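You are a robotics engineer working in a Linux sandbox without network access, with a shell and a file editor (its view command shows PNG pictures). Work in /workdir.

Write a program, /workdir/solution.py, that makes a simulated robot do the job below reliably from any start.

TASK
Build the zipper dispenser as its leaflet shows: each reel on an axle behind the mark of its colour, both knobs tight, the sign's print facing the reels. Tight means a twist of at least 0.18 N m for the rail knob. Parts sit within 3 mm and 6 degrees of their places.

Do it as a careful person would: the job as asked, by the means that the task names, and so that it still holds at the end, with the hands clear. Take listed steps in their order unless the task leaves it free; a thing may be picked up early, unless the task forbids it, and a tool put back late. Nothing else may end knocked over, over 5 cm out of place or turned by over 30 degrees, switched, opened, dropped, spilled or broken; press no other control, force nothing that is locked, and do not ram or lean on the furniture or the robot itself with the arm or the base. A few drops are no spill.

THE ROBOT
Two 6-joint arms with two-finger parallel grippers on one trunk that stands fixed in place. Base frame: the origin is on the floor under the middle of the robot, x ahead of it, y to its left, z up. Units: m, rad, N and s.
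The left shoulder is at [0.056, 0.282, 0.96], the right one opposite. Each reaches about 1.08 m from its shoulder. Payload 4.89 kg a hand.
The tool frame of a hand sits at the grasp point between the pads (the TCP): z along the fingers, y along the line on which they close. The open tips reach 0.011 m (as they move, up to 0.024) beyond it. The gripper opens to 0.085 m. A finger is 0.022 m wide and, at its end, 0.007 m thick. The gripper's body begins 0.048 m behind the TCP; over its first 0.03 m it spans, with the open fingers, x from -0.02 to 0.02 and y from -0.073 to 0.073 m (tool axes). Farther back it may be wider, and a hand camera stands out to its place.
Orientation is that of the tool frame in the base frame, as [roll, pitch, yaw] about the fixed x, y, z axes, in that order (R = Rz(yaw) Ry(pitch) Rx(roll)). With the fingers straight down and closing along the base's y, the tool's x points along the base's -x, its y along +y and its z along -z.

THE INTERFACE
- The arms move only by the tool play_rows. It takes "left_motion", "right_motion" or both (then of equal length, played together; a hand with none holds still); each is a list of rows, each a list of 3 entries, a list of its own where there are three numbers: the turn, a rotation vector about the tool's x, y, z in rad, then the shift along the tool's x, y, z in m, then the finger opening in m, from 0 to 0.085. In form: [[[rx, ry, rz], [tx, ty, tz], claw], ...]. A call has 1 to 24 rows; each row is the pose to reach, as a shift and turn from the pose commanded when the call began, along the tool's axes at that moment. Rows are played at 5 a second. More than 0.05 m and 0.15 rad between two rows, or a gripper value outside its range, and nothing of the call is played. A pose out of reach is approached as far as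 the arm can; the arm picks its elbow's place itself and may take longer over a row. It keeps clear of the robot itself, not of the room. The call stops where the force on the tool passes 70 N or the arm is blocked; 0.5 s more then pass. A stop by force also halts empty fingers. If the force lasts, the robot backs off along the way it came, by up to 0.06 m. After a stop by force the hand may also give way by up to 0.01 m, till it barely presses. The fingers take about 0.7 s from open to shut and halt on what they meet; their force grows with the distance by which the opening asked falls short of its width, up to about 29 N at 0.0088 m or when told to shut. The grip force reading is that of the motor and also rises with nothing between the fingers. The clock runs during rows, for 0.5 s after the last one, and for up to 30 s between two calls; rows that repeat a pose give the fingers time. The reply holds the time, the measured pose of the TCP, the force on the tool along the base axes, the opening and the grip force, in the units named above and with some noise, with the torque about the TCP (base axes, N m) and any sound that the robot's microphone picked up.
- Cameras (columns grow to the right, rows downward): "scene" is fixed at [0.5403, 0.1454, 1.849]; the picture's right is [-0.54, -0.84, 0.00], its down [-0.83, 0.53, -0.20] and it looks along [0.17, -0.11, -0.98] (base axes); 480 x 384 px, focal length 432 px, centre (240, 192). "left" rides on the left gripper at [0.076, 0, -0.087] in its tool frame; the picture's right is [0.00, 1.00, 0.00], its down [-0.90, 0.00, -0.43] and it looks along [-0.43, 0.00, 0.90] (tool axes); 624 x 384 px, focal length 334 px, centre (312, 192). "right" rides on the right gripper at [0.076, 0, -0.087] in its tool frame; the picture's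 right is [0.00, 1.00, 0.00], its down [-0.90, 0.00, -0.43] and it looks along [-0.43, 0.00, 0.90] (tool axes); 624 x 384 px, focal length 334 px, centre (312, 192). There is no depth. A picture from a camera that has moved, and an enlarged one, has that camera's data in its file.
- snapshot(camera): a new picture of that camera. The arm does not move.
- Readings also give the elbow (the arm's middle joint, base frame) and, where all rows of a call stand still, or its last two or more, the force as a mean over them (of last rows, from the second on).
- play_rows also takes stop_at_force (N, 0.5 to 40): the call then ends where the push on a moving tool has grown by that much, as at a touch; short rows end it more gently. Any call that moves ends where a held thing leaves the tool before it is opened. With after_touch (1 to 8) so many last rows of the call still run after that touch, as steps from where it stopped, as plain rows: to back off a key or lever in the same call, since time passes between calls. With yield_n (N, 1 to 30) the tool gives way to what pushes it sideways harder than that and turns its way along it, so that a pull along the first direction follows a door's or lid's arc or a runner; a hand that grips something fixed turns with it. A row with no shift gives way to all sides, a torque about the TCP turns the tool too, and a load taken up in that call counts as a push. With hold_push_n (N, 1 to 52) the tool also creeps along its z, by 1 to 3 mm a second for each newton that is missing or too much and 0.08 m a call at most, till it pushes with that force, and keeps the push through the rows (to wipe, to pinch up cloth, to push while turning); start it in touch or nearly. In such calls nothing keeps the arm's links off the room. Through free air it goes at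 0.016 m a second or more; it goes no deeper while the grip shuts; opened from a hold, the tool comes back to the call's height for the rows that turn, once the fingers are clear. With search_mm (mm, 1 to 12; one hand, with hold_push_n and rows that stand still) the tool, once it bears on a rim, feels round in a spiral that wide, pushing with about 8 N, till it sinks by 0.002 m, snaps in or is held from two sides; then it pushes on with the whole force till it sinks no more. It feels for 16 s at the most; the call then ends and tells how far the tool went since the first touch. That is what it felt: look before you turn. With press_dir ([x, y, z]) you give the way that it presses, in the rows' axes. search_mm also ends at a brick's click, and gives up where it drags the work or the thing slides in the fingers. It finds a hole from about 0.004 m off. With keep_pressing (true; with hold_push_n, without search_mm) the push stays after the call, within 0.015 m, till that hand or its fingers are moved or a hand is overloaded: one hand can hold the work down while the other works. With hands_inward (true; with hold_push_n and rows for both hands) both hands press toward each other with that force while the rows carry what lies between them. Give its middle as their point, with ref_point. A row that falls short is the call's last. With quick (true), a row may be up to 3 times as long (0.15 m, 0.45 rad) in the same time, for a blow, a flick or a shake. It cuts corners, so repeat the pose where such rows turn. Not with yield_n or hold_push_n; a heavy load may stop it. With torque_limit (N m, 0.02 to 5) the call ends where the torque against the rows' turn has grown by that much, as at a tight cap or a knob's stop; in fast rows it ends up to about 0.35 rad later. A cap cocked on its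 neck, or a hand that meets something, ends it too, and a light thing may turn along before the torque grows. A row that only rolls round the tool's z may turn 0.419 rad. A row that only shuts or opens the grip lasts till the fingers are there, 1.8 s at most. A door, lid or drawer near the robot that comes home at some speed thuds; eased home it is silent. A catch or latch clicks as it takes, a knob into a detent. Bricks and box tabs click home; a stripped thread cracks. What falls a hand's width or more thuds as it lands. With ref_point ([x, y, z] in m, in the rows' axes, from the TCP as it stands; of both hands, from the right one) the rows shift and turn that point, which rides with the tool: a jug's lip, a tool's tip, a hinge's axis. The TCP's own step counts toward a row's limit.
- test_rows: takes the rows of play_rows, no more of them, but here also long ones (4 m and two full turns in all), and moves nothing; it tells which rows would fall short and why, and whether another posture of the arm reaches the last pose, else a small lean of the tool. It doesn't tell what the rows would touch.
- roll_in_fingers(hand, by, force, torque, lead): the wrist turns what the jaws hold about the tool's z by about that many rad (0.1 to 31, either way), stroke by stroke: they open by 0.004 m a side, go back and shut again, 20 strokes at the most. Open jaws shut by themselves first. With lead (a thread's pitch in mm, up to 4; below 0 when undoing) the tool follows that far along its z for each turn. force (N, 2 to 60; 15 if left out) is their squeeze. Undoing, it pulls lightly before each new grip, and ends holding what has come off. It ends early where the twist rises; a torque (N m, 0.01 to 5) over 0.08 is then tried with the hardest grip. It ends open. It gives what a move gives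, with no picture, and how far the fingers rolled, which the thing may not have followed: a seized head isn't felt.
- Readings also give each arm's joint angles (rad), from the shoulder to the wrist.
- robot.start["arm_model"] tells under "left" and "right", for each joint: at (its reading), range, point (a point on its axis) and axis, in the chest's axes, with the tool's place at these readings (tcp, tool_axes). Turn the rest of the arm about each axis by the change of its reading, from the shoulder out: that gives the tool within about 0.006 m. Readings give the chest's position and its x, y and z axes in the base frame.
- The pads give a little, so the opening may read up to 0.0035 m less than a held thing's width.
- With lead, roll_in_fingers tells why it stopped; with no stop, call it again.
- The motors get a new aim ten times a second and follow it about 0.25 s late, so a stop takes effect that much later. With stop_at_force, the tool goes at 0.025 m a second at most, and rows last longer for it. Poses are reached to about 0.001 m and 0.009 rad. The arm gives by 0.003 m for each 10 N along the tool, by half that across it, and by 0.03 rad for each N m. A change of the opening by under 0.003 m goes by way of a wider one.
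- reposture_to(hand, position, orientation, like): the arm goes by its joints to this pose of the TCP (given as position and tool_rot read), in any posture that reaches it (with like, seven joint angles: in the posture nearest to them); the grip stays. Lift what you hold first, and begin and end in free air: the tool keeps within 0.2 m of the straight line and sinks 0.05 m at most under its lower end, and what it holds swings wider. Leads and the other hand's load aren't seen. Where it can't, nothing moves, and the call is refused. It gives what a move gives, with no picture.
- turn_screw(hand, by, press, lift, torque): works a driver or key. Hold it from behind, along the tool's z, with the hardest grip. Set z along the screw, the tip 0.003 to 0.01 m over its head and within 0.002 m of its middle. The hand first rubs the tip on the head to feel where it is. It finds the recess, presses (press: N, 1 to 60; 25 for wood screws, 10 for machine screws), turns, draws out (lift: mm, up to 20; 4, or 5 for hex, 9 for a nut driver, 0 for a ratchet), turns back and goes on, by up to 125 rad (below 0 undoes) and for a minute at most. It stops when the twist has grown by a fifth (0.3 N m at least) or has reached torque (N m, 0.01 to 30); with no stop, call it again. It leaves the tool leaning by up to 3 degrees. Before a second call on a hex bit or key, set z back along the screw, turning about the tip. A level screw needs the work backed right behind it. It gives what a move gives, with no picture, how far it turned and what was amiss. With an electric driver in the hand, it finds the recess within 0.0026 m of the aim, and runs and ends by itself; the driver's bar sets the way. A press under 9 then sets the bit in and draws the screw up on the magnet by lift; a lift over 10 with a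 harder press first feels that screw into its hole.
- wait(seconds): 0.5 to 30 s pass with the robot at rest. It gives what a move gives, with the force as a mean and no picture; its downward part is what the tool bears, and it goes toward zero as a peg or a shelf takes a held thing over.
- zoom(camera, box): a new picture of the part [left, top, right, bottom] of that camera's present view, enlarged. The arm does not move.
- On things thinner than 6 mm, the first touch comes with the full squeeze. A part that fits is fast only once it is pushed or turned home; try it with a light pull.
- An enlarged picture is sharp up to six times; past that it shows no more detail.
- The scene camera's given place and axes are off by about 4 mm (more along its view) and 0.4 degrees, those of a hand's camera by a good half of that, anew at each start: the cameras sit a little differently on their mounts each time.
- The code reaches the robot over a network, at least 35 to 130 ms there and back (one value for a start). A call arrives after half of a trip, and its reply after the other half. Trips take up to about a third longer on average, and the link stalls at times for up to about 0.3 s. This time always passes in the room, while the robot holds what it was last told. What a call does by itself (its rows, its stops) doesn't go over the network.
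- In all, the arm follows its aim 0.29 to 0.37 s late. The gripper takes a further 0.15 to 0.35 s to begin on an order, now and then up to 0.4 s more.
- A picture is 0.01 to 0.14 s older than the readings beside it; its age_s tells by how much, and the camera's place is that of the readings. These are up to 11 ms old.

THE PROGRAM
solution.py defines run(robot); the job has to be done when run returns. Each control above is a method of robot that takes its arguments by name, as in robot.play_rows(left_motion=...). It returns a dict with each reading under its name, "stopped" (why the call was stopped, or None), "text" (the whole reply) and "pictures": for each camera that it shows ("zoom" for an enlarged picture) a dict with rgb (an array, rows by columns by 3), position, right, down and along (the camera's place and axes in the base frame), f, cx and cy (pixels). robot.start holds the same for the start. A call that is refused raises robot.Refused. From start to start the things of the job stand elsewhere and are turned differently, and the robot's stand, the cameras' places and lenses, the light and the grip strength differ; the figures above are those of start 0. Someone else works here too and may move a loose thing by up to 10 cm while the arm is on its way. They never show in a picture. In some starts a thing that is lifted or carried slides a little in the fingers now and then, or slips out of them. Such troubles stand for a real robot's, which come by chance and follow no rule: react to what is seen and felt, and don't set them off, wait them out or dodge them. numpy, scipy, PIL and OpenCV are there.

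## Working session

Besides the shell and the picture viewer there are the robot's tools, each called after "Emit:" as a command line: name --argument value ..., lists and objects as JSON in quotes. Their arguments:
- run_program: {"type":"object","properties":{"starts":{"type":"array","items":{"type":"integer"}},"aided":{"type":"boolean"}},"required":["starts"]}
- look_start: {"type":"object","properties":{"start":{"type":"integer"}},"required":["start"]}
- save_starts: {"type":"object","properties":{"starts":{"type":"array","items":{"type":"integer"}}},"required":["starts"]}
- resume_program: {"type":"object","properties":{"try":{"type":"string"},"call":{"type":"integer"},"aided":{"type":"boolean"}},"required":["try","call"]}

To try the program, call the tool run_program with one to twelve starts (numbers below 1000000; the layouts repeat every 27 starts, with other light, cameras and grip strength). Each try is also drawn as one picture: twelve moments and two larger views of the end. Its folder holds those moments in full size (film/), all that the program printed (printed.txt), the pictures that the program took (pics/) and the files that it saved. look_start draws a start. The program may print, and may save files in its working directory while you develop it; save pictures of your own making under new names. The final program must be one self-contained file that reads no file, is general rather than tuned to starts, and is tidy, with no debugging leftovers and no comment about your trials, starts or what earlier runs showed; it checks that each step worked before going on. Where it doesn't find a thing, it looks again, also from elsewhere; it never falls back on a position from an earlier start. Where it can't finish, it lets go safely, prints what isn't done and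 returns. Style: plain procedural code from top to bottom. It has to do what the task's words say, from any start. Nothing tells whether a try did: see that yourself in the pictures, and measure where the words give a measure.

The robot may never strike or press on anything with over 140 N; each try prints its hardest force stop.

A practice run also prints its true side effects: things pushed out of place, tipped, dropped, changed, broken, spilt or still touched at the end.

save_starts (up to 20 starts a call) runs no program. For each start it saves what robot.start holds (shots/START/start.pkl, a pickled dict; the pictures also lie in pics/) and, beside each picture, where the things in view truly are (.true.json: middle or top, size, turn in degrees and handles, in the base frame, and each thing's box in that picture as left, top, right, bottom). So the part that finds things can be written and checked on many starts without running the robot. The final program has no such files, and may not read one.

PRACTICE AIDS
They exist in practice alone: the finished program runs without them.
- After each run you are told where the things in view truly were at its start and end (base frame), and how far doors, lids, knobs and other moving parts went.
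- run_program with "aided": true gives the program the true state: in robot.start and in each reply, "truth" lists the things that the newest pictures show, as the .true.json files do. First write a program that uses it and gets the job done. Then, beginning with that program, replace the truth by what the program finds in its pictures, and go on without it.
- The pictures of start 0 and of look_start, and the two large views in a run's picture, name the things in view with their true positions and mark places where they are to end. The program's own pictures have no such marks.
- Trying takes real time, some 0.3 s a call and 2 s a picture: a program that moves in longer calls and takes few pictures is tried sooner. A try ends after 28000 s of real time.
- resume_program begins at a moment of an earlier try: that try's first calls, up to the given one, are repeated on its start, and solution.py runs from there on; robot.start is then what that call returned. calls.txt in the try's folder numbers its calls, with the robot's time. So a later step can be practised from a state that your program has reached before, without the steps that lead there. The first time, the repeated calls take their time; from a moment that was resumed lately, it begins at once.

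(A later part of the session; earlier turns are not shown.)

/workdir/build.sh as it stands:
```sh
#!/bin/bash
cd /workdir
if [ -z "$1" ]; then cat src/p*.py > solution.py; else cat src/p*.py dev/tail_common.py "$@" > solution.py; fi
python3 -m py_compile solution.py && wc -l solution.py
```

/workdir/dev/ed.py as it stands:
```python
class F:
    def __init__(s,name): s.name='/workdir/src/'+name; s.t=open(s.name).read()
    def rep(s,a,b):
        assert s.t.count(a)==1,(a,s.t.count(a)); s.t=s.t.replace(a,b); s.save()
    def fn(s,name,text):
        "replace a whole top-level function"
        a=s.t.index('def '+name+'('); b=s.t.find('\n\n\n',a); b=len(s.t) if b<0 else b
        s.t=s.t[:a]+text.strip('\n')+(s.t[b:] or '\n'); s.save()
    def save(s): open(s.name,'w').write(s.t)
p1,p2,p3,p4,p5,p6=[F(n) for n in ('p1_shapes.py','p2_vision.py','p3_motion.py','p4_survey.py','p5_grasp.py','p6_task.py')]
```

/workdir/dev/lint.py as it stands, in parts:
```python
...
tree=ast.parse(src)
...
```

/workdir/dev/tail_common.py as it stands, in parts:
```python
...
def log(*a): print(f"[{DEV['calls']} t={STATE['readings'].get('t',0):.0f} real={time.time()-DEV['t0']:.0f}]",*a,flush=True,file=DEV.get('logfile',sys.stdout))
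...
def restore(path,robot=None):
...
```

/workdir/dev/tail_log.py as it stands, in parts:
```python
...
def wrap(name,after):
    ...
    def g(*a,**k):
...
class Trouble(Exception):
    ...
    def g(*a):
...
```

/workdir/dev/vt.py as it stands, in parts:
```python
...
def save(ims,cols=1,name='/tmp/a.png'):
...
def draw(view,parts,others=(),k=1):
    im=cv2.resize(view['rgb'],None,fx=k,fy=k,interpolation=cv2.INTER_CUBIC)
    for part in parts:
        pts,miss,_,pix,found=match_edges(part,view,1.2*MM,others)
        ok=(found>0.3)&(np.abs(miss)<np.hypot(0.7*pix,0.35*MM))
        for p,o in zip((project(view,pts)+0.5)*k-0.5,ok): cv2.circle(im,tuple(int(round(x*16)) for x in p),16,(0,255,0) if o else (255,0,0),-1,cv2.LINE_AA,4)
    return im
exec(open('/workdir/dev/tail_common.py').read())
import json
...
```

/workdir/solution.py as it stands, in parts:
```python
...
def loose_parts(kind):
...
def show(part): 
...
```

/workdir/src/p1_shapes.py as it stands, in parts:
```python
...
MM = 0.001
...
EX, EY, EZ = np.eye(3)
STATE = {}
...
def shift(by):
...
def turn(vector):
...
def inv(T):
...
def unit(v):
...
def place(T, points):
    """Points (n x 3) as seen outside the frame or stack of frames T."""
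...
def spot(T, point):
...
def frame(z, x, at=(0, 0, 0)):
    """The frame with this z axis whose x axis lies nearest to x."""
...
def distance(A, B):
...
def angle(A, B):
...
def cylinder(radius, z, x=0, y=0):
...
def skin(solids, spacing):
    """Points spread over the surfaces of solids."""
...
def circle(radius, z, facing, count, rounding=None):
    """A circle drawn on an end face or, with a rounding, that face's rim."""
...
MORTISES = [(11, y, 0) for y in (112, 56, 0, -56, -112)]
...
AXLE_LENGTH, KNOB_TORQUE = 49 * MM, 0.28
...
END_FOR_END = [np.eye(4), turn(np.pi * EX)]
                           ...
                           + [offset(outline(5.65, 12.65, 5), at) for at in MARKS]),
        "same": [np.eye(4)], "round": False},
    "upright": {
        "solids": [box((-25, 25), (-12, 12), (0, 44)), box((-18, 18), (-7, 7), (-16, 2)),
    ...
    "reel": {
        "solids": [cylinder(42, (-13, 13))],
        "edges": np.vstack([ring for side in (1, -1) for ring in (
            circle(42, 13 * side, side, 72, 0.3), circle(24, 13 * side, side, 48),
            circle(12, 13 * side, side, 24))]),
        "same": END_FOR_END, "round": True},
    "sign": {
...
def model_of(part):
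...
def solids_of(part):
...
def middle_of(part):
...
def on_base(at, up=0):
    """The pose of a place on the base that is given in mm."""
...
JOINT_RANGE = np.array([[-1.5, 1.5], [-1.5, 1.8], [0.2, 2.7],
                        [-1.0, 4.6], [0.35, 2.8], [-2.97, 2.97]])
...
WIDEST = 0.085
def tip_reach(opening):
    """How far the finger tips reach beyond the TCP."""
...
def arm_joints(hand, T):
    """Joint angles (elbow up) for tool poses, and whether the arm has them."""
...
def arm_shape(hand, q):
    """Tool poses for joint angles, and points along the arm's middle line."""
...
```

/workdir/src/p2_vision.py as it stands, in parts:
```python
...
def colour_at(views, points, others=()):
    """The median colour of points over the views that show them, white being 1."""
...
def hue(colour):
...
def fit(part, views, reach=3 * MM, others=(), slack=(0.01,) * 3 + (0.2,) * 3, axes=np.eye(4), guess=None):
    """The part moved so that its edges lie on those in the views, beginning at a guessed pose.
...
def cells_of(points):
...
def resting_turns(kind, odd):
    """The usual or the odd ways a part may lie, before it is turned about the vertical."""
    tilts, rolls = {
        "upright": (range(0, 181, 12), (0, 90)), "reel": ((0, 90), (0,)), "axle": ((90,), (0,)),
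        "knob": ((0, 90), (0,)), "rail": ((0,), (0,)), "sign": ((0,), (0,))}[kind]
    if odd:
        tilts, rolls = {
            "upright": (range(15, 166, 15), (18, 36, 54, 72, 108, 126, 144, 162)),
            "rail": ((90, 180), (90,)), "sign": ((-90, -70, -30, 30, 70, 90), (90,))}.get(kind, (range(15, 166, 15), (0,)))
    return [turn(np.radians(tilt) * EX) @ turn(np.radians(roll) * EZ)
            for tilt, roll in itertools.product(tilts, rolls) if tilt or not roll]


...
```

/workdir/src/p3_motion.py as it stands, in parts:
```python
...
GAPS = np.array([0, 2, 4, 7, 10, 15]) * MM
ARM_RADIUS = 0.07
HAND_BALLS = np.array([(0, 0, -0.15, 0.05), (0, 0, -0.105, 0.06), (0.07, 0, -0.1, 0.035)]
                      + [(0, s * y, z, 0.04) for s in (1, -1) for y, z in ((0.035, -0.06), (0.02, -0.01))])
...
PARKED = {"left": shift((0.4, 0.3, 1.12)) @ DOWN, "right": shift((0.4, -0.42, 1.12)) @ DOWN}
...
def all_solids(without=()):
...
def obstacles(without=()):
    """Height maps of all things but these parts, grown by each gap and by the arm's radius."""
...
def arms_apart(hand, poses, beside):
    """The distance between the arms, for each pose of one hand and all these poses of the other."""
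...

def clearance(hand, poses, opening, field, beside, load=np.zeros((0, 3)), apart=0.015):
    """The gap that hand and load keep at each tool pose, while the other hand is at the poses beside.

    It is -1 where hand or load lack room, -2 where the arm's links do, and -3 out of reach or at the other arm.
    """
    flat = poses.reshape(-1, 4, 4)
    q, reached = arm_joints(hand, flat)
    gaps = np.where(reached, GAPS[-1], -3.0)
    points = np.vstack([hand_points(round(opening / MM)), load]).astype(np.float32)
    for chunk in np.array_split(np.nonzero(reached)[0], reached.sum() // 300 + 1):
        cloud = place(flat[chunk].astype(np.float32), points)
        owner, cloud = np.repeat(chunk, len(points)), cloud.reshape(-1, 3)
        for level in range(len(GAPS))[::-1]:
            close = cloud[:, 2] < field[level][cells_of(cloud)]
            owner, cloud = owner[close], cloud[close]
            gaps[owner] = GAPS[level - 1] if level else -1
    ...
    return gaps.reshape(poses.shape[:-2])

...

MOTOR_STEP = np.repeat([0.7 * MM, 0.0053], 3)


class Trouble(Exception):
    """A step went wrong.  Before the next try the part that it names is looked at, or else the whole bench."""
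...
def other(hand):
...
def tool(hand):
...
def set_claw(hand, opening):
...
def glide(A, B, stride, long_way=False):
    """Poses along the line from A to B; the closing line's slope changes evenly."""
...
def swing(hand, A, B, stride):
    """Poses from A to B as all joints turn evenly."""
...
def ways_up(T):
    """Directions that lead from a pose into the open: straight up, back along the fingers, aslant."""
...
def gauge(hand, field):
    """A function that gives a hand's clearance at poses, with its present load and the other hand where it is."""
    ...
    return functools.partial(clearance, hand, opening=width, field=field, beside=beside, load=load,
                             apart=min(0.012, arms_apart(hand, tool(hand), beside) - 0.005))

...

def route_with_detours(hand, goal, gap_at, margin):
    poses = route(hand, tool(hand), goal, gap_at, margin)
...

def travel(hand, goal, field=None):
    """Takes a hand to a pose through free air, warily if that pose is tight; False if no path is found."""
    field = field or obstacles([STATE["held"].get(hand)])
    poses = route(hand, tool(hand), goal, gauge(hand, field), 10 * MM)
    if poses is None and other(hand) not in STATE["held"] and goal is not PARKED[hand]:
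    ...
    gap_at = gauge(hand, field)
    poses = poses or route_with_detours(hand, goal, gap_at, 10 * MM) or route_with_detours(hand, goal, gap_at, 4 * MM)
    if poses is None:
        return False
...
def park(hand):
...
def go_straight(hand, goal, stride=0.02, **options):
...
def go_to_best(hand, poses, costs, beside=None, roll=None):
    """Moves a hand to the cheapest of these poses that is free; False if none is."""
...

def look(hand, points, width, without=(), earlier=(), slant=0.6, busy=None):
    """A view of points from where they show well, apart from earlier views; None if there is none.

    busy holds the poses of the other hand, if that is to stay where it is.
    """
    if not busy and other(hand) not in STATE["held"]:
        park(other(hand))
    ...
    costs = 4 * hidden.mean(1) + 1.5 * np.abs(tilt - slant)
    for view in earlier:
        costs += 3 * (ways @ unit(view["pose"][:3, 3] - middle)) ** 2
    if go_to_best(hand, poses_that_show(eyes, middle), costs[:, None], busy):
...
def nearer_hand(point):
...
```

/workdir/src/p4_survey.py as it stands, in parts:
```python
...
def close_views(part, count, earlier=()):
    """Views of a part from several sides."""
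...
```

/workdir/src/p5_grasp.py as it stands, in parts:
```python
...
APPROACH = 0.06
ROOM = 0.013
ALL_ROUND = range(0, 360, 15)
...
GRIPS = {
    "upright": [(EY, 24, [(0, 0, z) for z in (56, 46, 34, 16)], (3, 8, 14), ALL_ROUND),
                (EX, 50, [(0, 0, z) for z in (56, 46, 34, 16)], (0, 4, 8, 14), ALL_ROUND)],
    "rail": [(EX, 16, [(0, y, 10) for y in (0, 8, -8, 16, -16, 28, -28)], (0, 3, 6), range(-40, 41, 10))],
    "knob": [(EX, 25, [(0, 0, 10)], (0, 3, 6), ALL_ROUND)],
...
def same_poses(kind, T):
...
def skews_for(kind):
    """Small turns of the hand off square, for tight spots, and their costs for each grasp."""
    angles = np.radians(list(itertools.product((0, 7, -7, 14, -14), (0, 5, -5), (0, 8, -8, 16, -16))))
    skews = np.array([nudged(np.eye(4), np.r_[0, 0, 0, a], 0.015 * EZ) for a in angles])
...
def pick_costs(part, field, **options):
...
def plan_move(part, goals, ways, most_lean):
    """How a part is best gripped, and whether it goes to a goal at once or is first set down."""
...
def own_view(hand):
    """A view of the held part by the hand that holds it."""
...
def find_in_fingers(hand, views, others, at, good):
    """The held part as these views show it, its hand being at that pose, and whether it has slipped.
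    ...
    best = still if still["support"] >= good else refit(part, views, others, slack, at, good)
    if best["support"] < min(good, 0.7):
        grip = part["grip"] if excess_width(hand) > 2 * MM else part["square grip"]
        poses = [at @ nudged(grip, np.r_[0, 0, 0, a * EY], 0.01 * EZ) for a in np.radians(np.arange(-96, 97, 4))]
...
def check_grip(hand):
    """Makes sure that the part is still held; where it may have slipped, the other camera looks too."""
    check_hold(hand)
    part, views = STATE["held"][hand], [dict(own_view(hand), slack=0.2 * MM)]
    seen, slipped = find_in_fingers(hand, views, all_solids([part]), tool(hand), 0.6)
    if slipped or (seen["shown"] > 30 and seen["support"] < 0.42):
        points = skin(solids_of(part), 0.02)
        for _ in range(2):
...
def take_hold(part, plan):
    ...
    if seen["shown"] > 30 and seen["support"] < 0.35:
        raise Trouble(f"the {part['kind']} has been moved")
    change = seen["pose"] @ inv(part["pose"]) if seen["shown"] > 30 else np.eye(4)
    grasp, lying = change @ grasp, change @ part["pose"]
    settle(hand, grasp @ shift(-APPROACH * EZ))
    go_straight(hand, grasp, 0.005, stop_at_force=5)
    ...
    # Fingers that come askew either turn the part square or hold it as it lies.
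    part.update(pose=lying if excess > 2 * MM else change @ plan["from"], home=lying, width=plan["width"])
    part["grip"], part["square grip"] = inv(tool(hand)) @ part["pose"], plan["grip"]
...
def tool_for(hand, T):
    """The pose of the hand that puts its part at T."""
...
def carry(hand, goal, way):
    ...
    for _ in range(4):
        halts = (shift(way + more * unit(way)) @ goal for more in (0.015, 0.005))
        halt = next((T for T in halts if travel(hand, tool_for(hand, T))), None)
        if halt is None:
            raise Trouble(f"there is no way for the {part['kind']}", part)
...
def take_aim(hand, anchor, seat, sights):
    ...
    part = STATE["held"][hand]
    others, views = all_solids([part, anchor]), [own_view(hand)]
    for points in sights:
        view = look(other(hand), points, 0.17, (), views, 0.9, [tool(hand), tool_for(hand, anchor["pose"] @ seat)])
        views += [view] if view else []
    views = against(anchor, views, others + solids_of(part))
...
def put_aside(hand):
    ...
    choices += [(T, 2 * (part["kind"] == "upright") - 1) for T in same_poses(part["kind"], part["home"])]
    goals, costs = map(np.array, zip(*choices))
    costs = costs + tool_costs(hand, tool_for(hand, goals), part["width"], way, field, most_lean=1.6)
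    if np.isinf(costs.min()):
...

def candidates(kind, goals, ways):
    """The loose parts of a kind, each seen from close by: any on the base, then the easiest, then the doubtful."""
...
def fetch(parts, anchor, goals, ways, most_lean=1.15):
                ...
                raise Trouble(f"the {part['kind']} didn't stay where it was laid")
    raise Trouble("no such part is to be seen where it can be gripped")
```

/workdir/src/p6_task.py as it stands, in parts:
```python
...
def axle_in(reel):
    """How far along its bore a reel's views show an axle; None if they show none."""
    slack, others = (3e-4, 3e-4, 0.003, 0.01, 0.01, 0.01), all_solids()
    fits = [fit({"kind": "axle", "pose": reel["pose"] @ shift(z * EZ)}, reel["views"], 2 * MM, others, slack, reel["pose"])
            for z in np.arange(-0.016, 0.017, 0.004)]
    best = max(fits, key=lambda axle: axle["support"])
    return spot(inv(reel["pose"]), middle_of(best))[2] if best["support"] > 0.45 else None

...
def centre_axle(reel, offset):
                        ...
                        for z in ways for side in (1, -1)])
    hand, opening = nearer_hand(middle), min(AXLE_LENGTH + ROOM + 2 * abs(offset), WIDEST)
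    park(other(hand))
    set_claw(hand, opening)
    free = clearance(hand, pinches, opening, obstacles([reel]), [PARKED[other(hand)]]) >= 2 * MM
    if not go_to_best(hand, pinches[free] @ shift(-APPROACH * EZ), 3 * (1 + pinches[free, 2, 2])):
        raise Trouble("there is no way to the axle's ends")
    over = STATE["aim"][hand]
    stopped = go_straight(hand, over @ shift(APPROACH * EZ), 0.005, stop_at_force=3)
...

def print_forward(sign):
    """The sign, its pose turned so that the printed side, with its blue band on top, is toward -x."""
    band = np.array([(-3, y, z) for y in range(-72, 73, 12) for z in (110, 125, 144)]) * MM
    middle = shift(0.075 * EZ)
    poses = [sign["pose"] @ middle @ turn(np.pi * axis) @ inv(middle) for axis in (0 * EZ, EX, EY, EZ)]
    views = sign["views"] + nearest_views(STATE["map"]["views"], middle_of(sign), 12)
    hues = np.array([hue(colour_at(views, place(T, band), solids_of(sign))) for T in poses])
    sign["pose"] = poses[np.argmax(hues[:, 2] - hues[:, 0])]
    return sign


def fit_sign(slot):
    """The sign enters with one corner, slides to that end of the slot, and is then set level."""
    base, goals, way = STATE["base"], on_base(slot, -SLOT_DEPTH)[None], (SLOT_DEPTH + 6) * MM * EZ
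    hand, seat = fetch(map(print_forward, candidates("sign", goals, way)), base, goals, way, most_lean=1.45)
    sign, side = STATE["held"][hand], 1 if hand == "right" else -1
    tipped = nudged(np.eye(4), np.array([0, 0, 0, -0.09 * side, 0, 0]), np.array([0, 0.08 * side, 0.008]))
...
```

View /tmp/a.png

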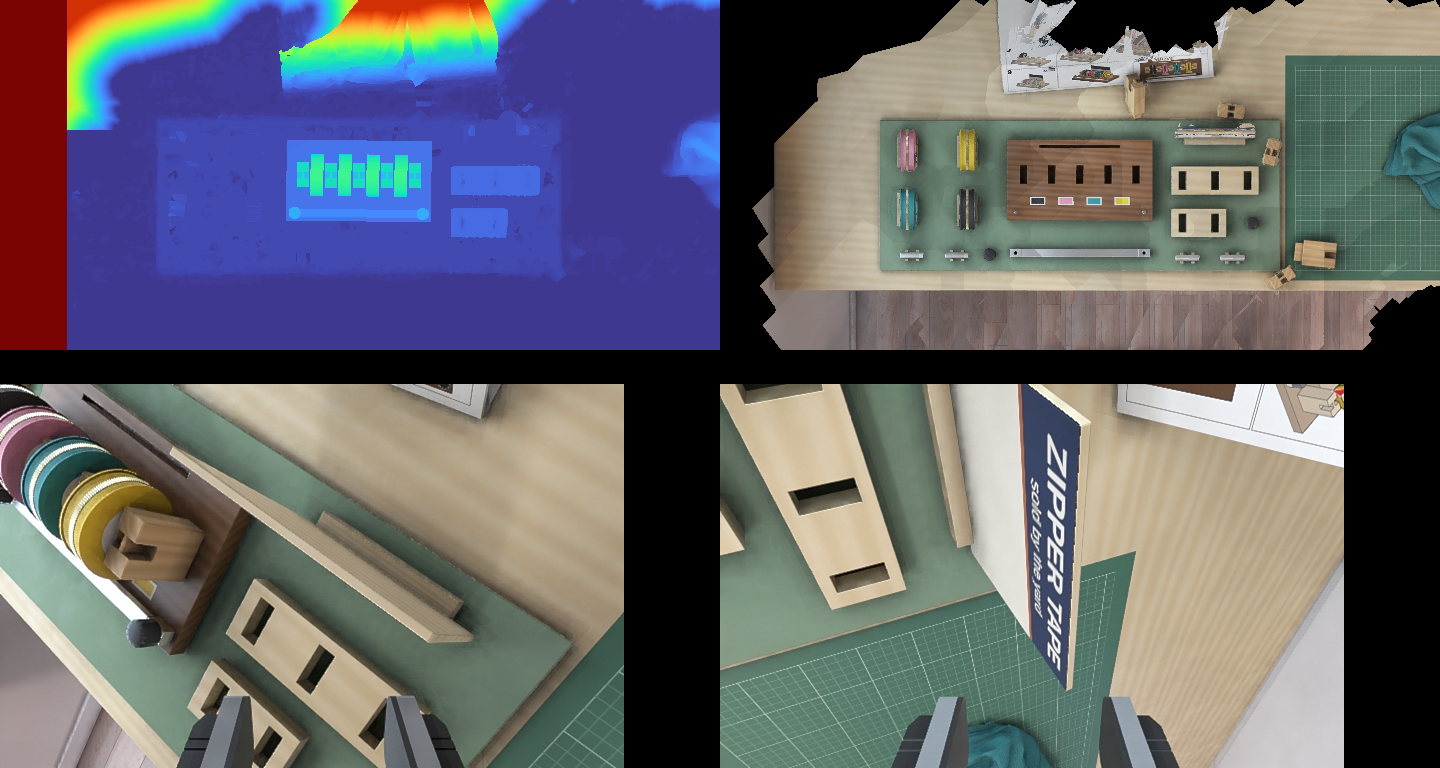

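```bash
cd /workdir; cp -r src /tmp/src_019; cat > /tmp/e.py <<'E'
exec(open('/workdir/dev/ed.py').read())
# reel model
p1.rep('''        "solids": [cylinder(42, (-13, 13))],
        "edges": np.vstack([ring for side in (1, -1) for ring in (
            circle(42, 13 * side, side, 72, 0.3), circle(24, 13 * side, side, 48),
            circle(12, 13 * side, side, 24))]),
        "same": END_FOR_END, "round": True},''','''        "solids": [cylinder(40.4, (-13, 13)), cylinder(42, (11.5, 13)), cylinder(42, (-13, -11.5))],
        "edges": np.vstack([ring for side in (1, -1) for ring in (
            circle(42, 13 * side, side, 72, 0.3), circle(42, 11.5 * side, -side, 48, 0.1),
            circle(40.9, 2.55 * side, side, 72, 0.05), circle(24, 13 * side, side, 48),
            circle(12, 13 * side, side, 24))]),
        "same": END_FOR_END, "round": True, "face": EZ},''')
p1.rep('''        "same": [np.eye(4)], "round": False},
}''','''        "same": [np.eye(4)], "round": False, "face": EX},
}''')
# look: facing
p3.rep('''def look(hand, points, width, without=(), earlier=(), slant=0.6, busy=None):
    """A view of points from where they show well, apart from earlier views; None if there is none.

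    busy holds the poses of the other hand, if that is to stay where it is.
    """''','''def look(hand, points, width, without=(), earlier=(), slant=0.6, busy=None):
    """A view of points from where they show well, apart from earlier views; None if there is none.

    without holds the parts on which the points lie; a flat one isn't looked at edge-on.
    busy holds the poses of the other hand, if that is to stay where it is.
    """''')
p3.rep('''    for view in earlier:
        costs += 3''','''    for part in (part for part in without if "face" in model_of(part)):
        costs += 5 * np.maximum(0.5 - np.abs(ways @ part["pose"][:3, :3] @ model_of(part)["face"]), 0)
    for view in earlier:
        costs += 3''')
# arms apart
p3.rep("ARM_RADIUS = 0.07\n","ARM_RADIUS, ARMS_APART = 0.07, 0.04\n")
p3.rep("load=np.zeros((0, 3)), apart=0.015):","load=np.zeros((0, 3)), apart=ARMS_APART):")
p3.rep("apart=min(0.012, arms_apart(hand, tool(hand), beside) - 0.005))","apart=min(ARMS_APART, arms_apart(hand, tool(hand), beside)) - 0.005)")
p3.fn('route','''
def wander(hand, start, goal, gap_at, margin):
    """Poses between which even swings lead from start to goal; None if none are found.

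    Trees of postures grow from both ends till they meet.  A held part is not tipped far.
    """
    ends, chance = np.array([start, goal]), STATE["chance"]
    steepest = np.abs(ends[:, 2, 1]).max() + (0.3 if hand in STATE["held"] else 1)

    def advance(a, b):
        q = np.linspace(a, b, int(np.linalg.norm((b - a) * JOINT_LEVERS) / 0.01) + 2)
        poses = arm_shape(hand, q)[0]
        blocked = (gap_at(poses) < margin) | (np.abs(poses[:, 2, 1]) > steepest)
        return q[max(blocked.argmax() - 2, 0)] if blocked.any() else b

    def grow(tree, toward):
        path = min(tree, key=lambda path: np.linalg.norm((path[-1] - toward) * JOINT_LEVERS))
        tree.append(path + [advance(path[-1], toward)])
        return tree[-1]

    trees = [[[q]] for q in arm_joints(hand, ends)[0]]
    for n in range(300):
        own, rest = trees[n % 2], trees[1 - n % 2]
        step = chance.normal(size=6) * chance.choice((0.02, 0.05, 0.12)) / JOINT_LEVERS
        ours = grow(own, np.clip(own[chance.integers(len(own))][-1] + step, *JOINT_RANGE.T))
        theirs = grow(rest, ours[-1])
        if np.allclose(ours[-1], theirs[-1]):
            path, kept = (ours + theirs[-2::-1])[::(-1) ** n], [0]
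            while kept[-1] < len(path) - 1:
                kept.append(next((m for m in range(len(path) - 1, kept[-1], -1)
                                  if np.allclose(advance(path[kept[-1]], path[m]), path[m])), kept[-1] + 1))
            return list(arm_shape(hand, np.array(path)[kept])[0])
    return None


def route(hand, goal, gap_at, margin, roundabout=False):
    """The poses of a path up, across and down that keeps a margin; None if there is none.

    Near its ends the path may be as tight as these are.
    """
    def is_free(poses, least):
        return (np.abs(np.diff(arm_joints(hand, poses)[0], axis=0)).max() < 0.3
                and all(gap_at(some).min() >= least for some in (poses[1::6], poses[1:])))

    def legs_from(T):
        least = min(gap_at(T), 4 * MM if margin > 4 * MM else 0)
        for height in (0, 0.015, 0.03, 0.05, 0.08, 0.12, 0.17):
            ends = np.array([shift(height * way) @ T for way in ways_up(T)])
            free = (end for end in ends[gap_at(ends) >= margin] if is_free(glide(T, end, 0.012), least))
            yield from ((height, end) for end in itertools.islice(free, 1))

    def across(A, B):
        if roundabout:
            stops = wander(hand, A, B, gap_at, margin) or []
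            return [swing(hand, a, b, stride) for a, b in zip(stops, stops[1:])]
        return next(([way(A, B, stride)] for way in ways if is_free(way(A, B, 0.012), margin)), [])

    start, stride, ways = tool(hand), 0.035, [glide, functools.partial(glide, long_way=True)]
    if hand not in STATE["held"]:
        stride, ways = 0.045, ways + [functools.partial(swing, hand)]
    pairs = itertools.product(legs_from(start), legs_from(goal)) if gap_at(goal) >= -1 else ()
    for (h1, A), (h2, B) in sorted(pairs, key=lambda pair: pair[0][0] + pair[1][0])[:1 if roundabout else None]:
        legs = across(A, B)
        if legs:
            legs = [glide(start, A, stride)] * (h1 > 0) + legs + [glide(B, goal, stride)] * (h2 > 0)
            return [T for leg in legs for T in [*leg[1:], leg[-1]]]
    return None
''')
a=p3.t.index('def route_with_detours');b=p3.t.index('def travel');p3.t=p3.t[:a]+p3.t[b:];p3.save()
p3.rep('''    poses = route(hand, tool(hand), goal, gauge(hand, field), 10 * MM)''','''    poses = route(hand, goal, gauge(hand, field), 10 * MM)''')
p3.rep('''    poses = poses or route_with_detours(hand, goal, gap_at, 10 * MM) or route_with_detours(hand, goal, gap_at, 4 * MM)
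''','''    for margin, roundabout in itertools.product((10 * MM, 4 * MM), (False, True)):
        poses = poses or route(hand, goal, gap_at, margin, roundabout)
''')
p3.rep("MOTOR_STEP = np.repeat([0.7 * MM, 0.0053], 3)\n","MOTOR_STEP = np.repeat([0.7 * MM, 0.0053], 3)\nJOINT_LEVERS = np.array([0.8, 0.8, 0.5, 0.3, 0.26, 0.1])\n")
# grasps
p5.rep('''    "upright": [(EY, 24, [(0, 0, z) for z in (56, 46, 34, 16)], (3, 8, 14), ALL_ROUND),
                (EX, 50, [(0, 0, z) for z in (56, 46, 34, 16)], (0, 4, 8, 14), ALL_ROUND)],''','''    "upright": [(EY, 24, [(0, 0, z) for z in (56, 46, 34, 16)], (3, 8, 14), range(0, 360, 10)),
                (EX, 50, [(0, 0, z) for z in (56, 46, 34, 16)], (0, 4, 8, 14), range(0, 360, 10))],''')
p5.rep("(0, 3, 6), range(-40, 41, 10))],","(0, 3, 6), range(-40, 41, 5))],")
p5.rep('''itertools.product((0, 7, -7, 14, -14), (0, 5, -5), (0, 8, -8, 16, -16))''','''itertools.product((0, 7, -7, 14, -14), (0,), (0, 8, -8, 16, -16))''')
p5.rep('''    if best["support"] < min(good, 0.7):
        grip =''','''    # A knob looks much the same however it is turned.
    if best["support"] < min(good, 0.7) and part["kind"] != "knob":
        grip =''')
p5.rep('''    """Makes sure that the part is still held; where it may have slipped, the other camera looks too."""''','''    """Makes sure that the part is still held; where it may have slipped far, the other camera looks too."""''')
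p5.rep('''    seen, slipped = find_in_fingers(hand, views, all_solids([part]), tool(hand), 0.6)
''','''    seen, slipped = find_in_fingers(hand, views, all_solids([part]), tool(hand), 0.6)
    slipped &= np.linalg.norm(middle_of(seen) - middle_of(part)) > 3 * MM or angle(seen["pose"], part["pose"]) > 0.05
''')
p5.rep('''        raise Trouble(f"the {part['kind']} has been moved")''','''        raise Trouble(f"the {part['kind']} has been moved", part)''')
p5.rep('''    grasp, lying = change @ grasp, change @ part["pose"]
''','''    lying = min(same_poses(part["kind"], part["pose"]), key=lambda T: angle(T, plan["from"]))
    grasp, lying = change @ grasp, change @ lying
''')
p5.rep('''home=lying, width=plan["width"])''','''home=lying, grasp=grasp, width=plan["width"])''')
p5.rep('''        halts = (shift(way + more * unit(way)) @ goal for more in (0.015, 0.005))
        halt = next((T for T in halts if travel(hand, tool_for(hand, T))), None)
''','''        extras = np.array([0.015, 0.008, 0.002])
        halts = np.array([shift(way + extra * unit(way)) @ goal for extra in extras])
        gaps = np.minimum(gauge(hand, obstacles([part]))(tool_for(hand, halts)), 2 * MM)
        order = np.lexsort((np.where(gaps < 0, extras, -extras), -gaps))
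        halt = next((T for T in halts[order] if travel(hand, tool_for(hand, T))), None)
''')
p5.rep('''    others, views = all_solids([part, anchor]), [own_view(hand)]
    for points in sights:
        view = look(other(hand), points, 0.17, (), views, 0.9, [tool(hand), tool_for(hand, anchor["pose"] @ seat)])
''','''    others, views, end = all_solids([part, anchor]), [own_view(hand)], tool_for(hand, anchor["pose"] @ seat)
    for points in sights:
        view = look(other(hand), points, 0.17, (), views, 0.9, [tool(hand), end, end @ shift(-APPROACH * EZ)])
''')
p5.rep('''    goals, costs = map(np.array, zip(*choices))
''','''    goals, costs = map(np.array, zip(*choices, (part["grasp"] @ part["grip"], 20)))
''')
p5.rep('''def candidates(kind''','''def come_before(poses, opening, part, costs):
    """Brings the nearer hand in front of the cheapest of these poses that has room beside a part; gives that hand."""
    hand = nearer_hand(middle_of(part))
    park(other(hand))
    set_claw(hand, opening)
    free = clearance(hand, poses, opening, obstacles([part]), [PARKED[other(hand)]]) >= 2 * MM
    if not go_to_best(hand, poses[free] @ shift(-APPROACH * EZ), costs[free]):
        raise Trouble(f"there is no way to the {part['kind']}")
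    return hand


def drag_clear(part):
    """Presses on a part that leaves the fingers no room, and draws it toward the open."""
    field, points = obstacles([part]), skin(solids_of(part), 0.005)

    def worth(step):
        swept = points + np.outer((0.3, 0.6, 1), step)[:, None] + 4 * MM * EZ
        gripping = pick_costs(dict(part, pose=shift(step) @ part["pose"]), field)[0].min()
        return 200 * np.mean(swept[..., 2] < field[0][cells_of(swept)]) + min(gripping, 20)

    headings = [spot(turn(a * EZ), EX) for a in np.radians(ALL_ROUND)]
    step = min((0.03 * heading for heading in headings), key=worth)
    top = points[points[:, 2] > points[:, 2].max() - 2 * MM].mean(0)
    ways = [unit(lean * step / 0.03 + EZ) for lean in (0, 0.2, 0.4)]
    presses = np.array([frame(-way, x, top + tip_reach(0) * way) for way in ways for x in headings])
    hand = come_before(presses, 0, part, 1 + presses[:, 2, 2])
    over = STATE["aim"][hand]
    if go_straight(hand, over @ shift((APPROACH + 4 * MM) * EZ), 0.004, stop_at_force=3):
        go_straight(hand, shift(step) @ STATE["aim"][hand], 0.003, hold_push_n=5)
        STATE["aim"][hand] = tool(hand)
        part["pose"] = shift(step) @ part["pose"]
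    go_straight(hand, STATE["aim"][hand] @ shift(-APPROACH * EZ))


def candidates(kind''')
p5.rep('''    for part in parts:
        for _ in range(4):
            plan = plan_move(part, goals, ways, most_lean)
            if np.isinf(plan["cost"]):
                break
''','''    hemmed_in = []
    for part in parts:
        for _ in range(4):
            plan = plan_move(part, goals, ways, most_lean)
            if np.isinf(plan["cost"]):
                hemmed_in += [part] * (part["kind"] not in ("reel", "sign"))
                break
''')
p5.rep('''    raise Trouble("no such part is to be seen where it can be gripped")''','''    if hemmed_in:
        drag_clear(hemmed_in[0])
        raise Trouble(f"the {hemmed_in[0]['kind']} had to be drawn clear", hemmed_in[0])
    raise Trouble("no such part is to be seen where it can be gripped")''')
p6.rep('''    hand, opening = nearer_hand(middle), min(AXLE_LENGTH + ROOM + 2 * abs(offset), WIDEST)
    park(other(hand))
    set_claw(hand, opening)
    free = clearance(hand, pinches, opening, obstacles([reel]), [PARKED[other(hand)]]) >= 2 * MM
    if not go_to_best(hand, pinches[free] @ shift(-APPROACH * EZ), 3 * (1 + pinches[free, 2, 2])):
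        raise Trouble("there is no way to the axle's ends")
''','''    opening = min(AXLE_LENGTH + ROOM + 2 * abs(offset), WIDEST)
    hand = come_before(pinches, opening, reel, 3 * (1 + pinches[:, 2, 2]))
''')
p6.fn('print_forward','''
def print_forward(sign):
    """The sign, its pose turned so that the printed side, with its blue band on top, is toward -x."""
    band = np.array([(-3, y, z) for y in range(-72, 73, 12) for z in (110, 125, 144)]) * MM
    middle, views = shift(0.075 * EZ), sign["views"]
    poses = np.array([sign["pose"] @ middle @ turn(np.pi * axis) @ inv(middle) for axis in (0 * EZ, EX, EY, EZ)])
    for more in (0, 1, 1):
        views = close_views(sign, more, views)
        hues = np.array([hue(colour_at([view for view in views if (inv(T) @ view["pose"])[0, 3] < -0.08],
                                       place(T, band))) for T in poses])
        blueness = hues[:, 2] - hues[:, 0] + 0.02 * poses[:, 2, 2]
        if blueness.max() > 0.1:
            break
    sign["pose"] = poses[blueness.argmax()]
    return sign
''')
E
python3 /tmp/e.py && ./build.sh && python3 dev/lint.py
cat > /tmp/t1.py <<'E'
exec(open('/workdir/dev/vt.py').read())
restore('/workdir/runs/019_start7/ck_461_clear_hands.pkl')
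hand='right';part=STATE['held'][hand];field=obstacles([part]);g=gauge(hand,field);T=tool(hand)
for G in same_poses('upright',on_base(MORTISES[3],37)):
  goal=tool_for(hand,G);print(g(goal))
  for m in (10,4):
    for k in range(3):
        t=time.process_time();r=route(hand,goal,g,m*MM,True);print(m,None if r is None else (len(r),g(np.array(r)).min(),np.round(np.ptp(np.array(r)[:,:3,3],axis=0),2),distance(np.array(r[1:]),np.array(r[:-1])).max(),angle(np.array(r[1:]),np.array(r[:-1])).max()),time.process_time()-t)
E
python3 /tmp/t1.py
```

```text
2321 solution.py
never used {'_'}
long lines [829, 2158]
0.015
10 (48, np.float64(0.01), array([0.2, 0.2, 0. ]), np.float64(0.0184088633606959), np.float64(0.10166090100731855)) 0.20849339999999994
10 (40, np.float64(0.01), array([0.1, 0.2, 0.1]), np.float64(0.011852605823218768), np.float64(0.10386032572654591)) 0.1289977
10 (42, np.float64(0.01), array([0.1, 0.2, 0.2]), np.float64(0.033092610523589215), np.float64(0.10425307666711682)) 0.10089818800000006
4 (43, np.float64(0.01), array([0.2, 0.3, 0.1]), np.float64(0.03212908451094648), np.float64(0.10140399005020874)) 0.0784885609999999
4 (51, np.float64(0.01), array([0.1, 0.2, 0.2]), np.float64(0.033036311858752276), np.float64(0.10336985431653814)) 0.0958156659999998
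4 (41, np.float64(0.01), array([0.1, 0.2, 0. ]), np.float64(0.00902943963598211), np.float64(0.102063992044901)) 0.09903332799999998
0.015
10 (32, np.float64(0.01), array([0.2, 0.2, 0.1]), np.float64(0.026458453413267267), np.float64(0.09877081964461912)) 0.0975285480000001
10 (28, np.float64(0.01), array([0.2, 0.2, 0.3]), np.float64(0.033515554921138765), np.float64(0.09121566028731565)) 0.09181995499999984
10 (24, np.float64(0.01), array([0.2, 0.2, 0.2]), np.float64(0.0345159614478903), np.float64(0.09527002651500087)) 0.09469756600000001
4 (18, np.float64(0.01), array([0.1, 0.2, 0.1]), np.float64(0.03048960552506173), np.float64(0.0744952791579424)) 0.09685596800000007
4 (22, np.float64(0.01), array([0.2, 0.2, 0.2]), np.float64(0.03135649228654003), np.float64(0.06378428812506398)) 0.07526623900000007
4 (17, np.float64(0.01), array([0.2, 0.2, 0.1]), np.float64(0.030630306911073164), np.float64(0.08510143094676488)) 0.11911418500000015
```

```bash
cd /workdir; sed -n '829p;2158p' solution.py; cat > /tmp/t1.py <<'E'
exec(open('/workdir/dev/vt.py').read())
restore('/workdir/runs/019_start6/ck_778_clear_hands.pkl')
sign=loose_parts('sign')[0]
band = np.array([(-3, y, z) for y in range(-72, 73, 12) for z in (110, 125, 144)]) * MM
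middle, views = shift(0.075 * EZ), sign["views"]
poses = np.array([sign["pose"] @ middle @ turn(np.pi * axis) @ inv(middle) for axis in (0 * EZ, EX, EY, EZ)])
print([(inv(poses[0]) @ view["pose"])[0, 3] for view in views])
hues = np.array([hue(colour_at([view for view in views if (inv(T) @ view["pose"])[0, 3] < -0.08],place(T, band))) for T in poses])
print((hues[:,2]-hues[:,0])*100,poses[:,2,2])
# planning time with more grasps
restore('/workdir/runs/019_start7/ck_942_upright.pkl')
goals,way=same_poses("upright", on_base(MORTISES[4])), 0.022 * EZ
for p in loose_parts('upright'):
    t=time.process_time();pl=plan_move(p,goals,way,1.15);print(show(p),pl['cost'],pl.get('rest'),time.process_time()-t)
restore('/workdir/runs/019_start7/ck_1172_clear_hands.pkl')
part=loose_parts('rail')[0];print(show(part))
def come_before(poses,opening,part,costs):
    hand=nearer_hand(middle_of(part));g=clearance(hand, poses, opening, obstacles([part]), [PARKED[other(hand)]]);print(hand,g.reshape(3,-1)*1000,poses[-1]);raise SystemExit
t=time.process_time()
try: drag_clear(part)
finally: print(time.process_time()-t)
import resource;print(resource.getrusage(resource.RUSAGE_SELF).ru_maxrss/1e3)
E
python3 /tmp/t1.py; free -m
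```

```text
            "rail": ((90, 180), (90,)), "sign": ((-90, -70, -30, 30, 70, 90), (90,))}.get(kind, (range(15, 166, 15), (0,)))
    fits = [fit({"kind": "axle", "pose": reel["pose"] @ shift(z * EZ)}, reel["views"], 2 * MM, others, slack, reel["pose"])
[np.float64(0.01805999505368261), np.float64(-0.08666507721633487)]
[-1.7 16.2  0.   0. ] [-1.  1.  1. -1.]
upright [955.9 -35.9 753.6] tilt 93.3 yaw 144.9 sup 0.82 12.22918409778838 True 14.101144572
rail [708.7 -26.  757.9] tilt 0.2 yaw -0.9 sup 0.90
right [[    2. -3000. -3000. -1000. -1000. -1000.     0. -1000. -1000. -1000.     0.     0.     2.     0.     0. -1000. -1000. -1000.     0. -1000. -1000. -1000.     0.     0.]
 [    2. -3000. -3000.     0.     0.     0.     2.     0.     0.     0.     0.     0.     2.     0.     0.     0.     0.     0.     2.     0.     0.     0.     0.     0.]
 [    2. -3000. -3000.     0.     2.     2.     2.     2.     2.     2.     0.     2.     2.     2.     0.     0.     2.     2.     2.     2.     2.     2.     0.     2.]] [[ 0.9 -0.2  0.3  0.7]
 [-0.3 -0.9  0.2 -0. ]
 [ 0.3 -0.3 -0.9  0.8]
 [ 0.   0.   0.   1. ]]
8.993104387000002
               total        used        free      shared  buff/cache   available
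Mem:            3987         411        3182          13         642        3575
Swap:              0           0           0
```

```bash
cd /workdir; cat > /tmp/e.py <<'E'
exec(open('/workdir/dev/ed.py').read())
p2.rep('''    tilts, rolls = {
        "upright": (range(0, 181, 12), (0, 90)), "reel": ((0, 90), (0,)), "axle": ((90,), (0,)),
        "knob": ((0, 90), (0,)), "rail": ((0,), (0,)), "sign": ((0,), (0,))}[kind]
    if odd:
        tilts, rolls = {
            "upright": (range(15, 166, 15), (18, 36, 54, 72, 108, 126, 144, 162)),
            "rail": ((90, 180), (90,)), "sign": ((-90, -70, -30, 30, 70, 90), (90,))}.get(kind, (range(15, 166, 15), (0,)))
''','''    tilts, rolls = {
        "upright": (range(0, 181, 12), (0, 90)), "reel": ((0, 90), (0,)), "axle": ((90,), (0,)),
        "knob": ((0, 90), (0,)), "rail": ((0,), (0,)), "sign": ((0,), (0,))}[kind]
    if odd:
        aslant = range(15, 166, 15)
        tilts, rolls = {
            "upright": (aslant, (18, 36, 54, 72, 108, 126, 144, 162)), "rail": ((90, 180), (90,)),
            "sign": ((-90, -70, -30, 30, 70, 90), (90,))}.get(kind, (aslant, (0,)))
''')
p6.rep('''    slack, others = (3e-4, 3e-4, 0.003, 0.01, 0.01, 0.01), all_solids()
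    fits = [fit({"kind": "axle", "pose": reel["pose"] @ shift(z * EZ)}, reel["views"], 2 * MM, others, slack, reel["pose"])
            for z in np.arange(-0.016, 0.017, 0.004)]
''','''    slack, others, T = (3e-4, 3e-4, 0.003, 0.01, 0.01, 0.01), all_solids(), reel["pose"]
    fits = [fit({"kind": "axle", "pose": T @ shift(z * EZ)}, reel["views"], 2 * MM, others, slack, T)
            for z in np.arange(-0.016, 0.017, 0.004)]
''')
p6.rep('''    return spot(inv(reel["pose"]), middle_of(best))[2] if''','''    return spot(inv(T), middle_of(best))[2] if''')
E
python3 /tmp/e.py && ./build.sh && python3 dev/lint.py
cat >> dev/tail_log.py <<'E'
def after_wander(r,t,hand,*a): log('  wander',hand,None if r is None else len(r),f'margin {a[-1]*1000:.0f} cpu {t:.1f}')
wrap('wander',after_wander)
def after_drag(r,t,part): log('  dragged',show(part))
wrap('drag_clear',after_drag)
def after_print(r,t,sign): log('  print',show(sign))
wrap('print_forward',after_print)
E
rm -rf runs/018_*; df -h /workdir | tail -1
echo "MOST_TRIES=3" > /tmp/run.py; ./build.sh dev/tail_log.py /tmp/run.py
```

```text
2322 solution.py
never used {'_'}
long lines []
/dev/vda        252G  7.0G   75G   9% /
2486 solution.py
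```

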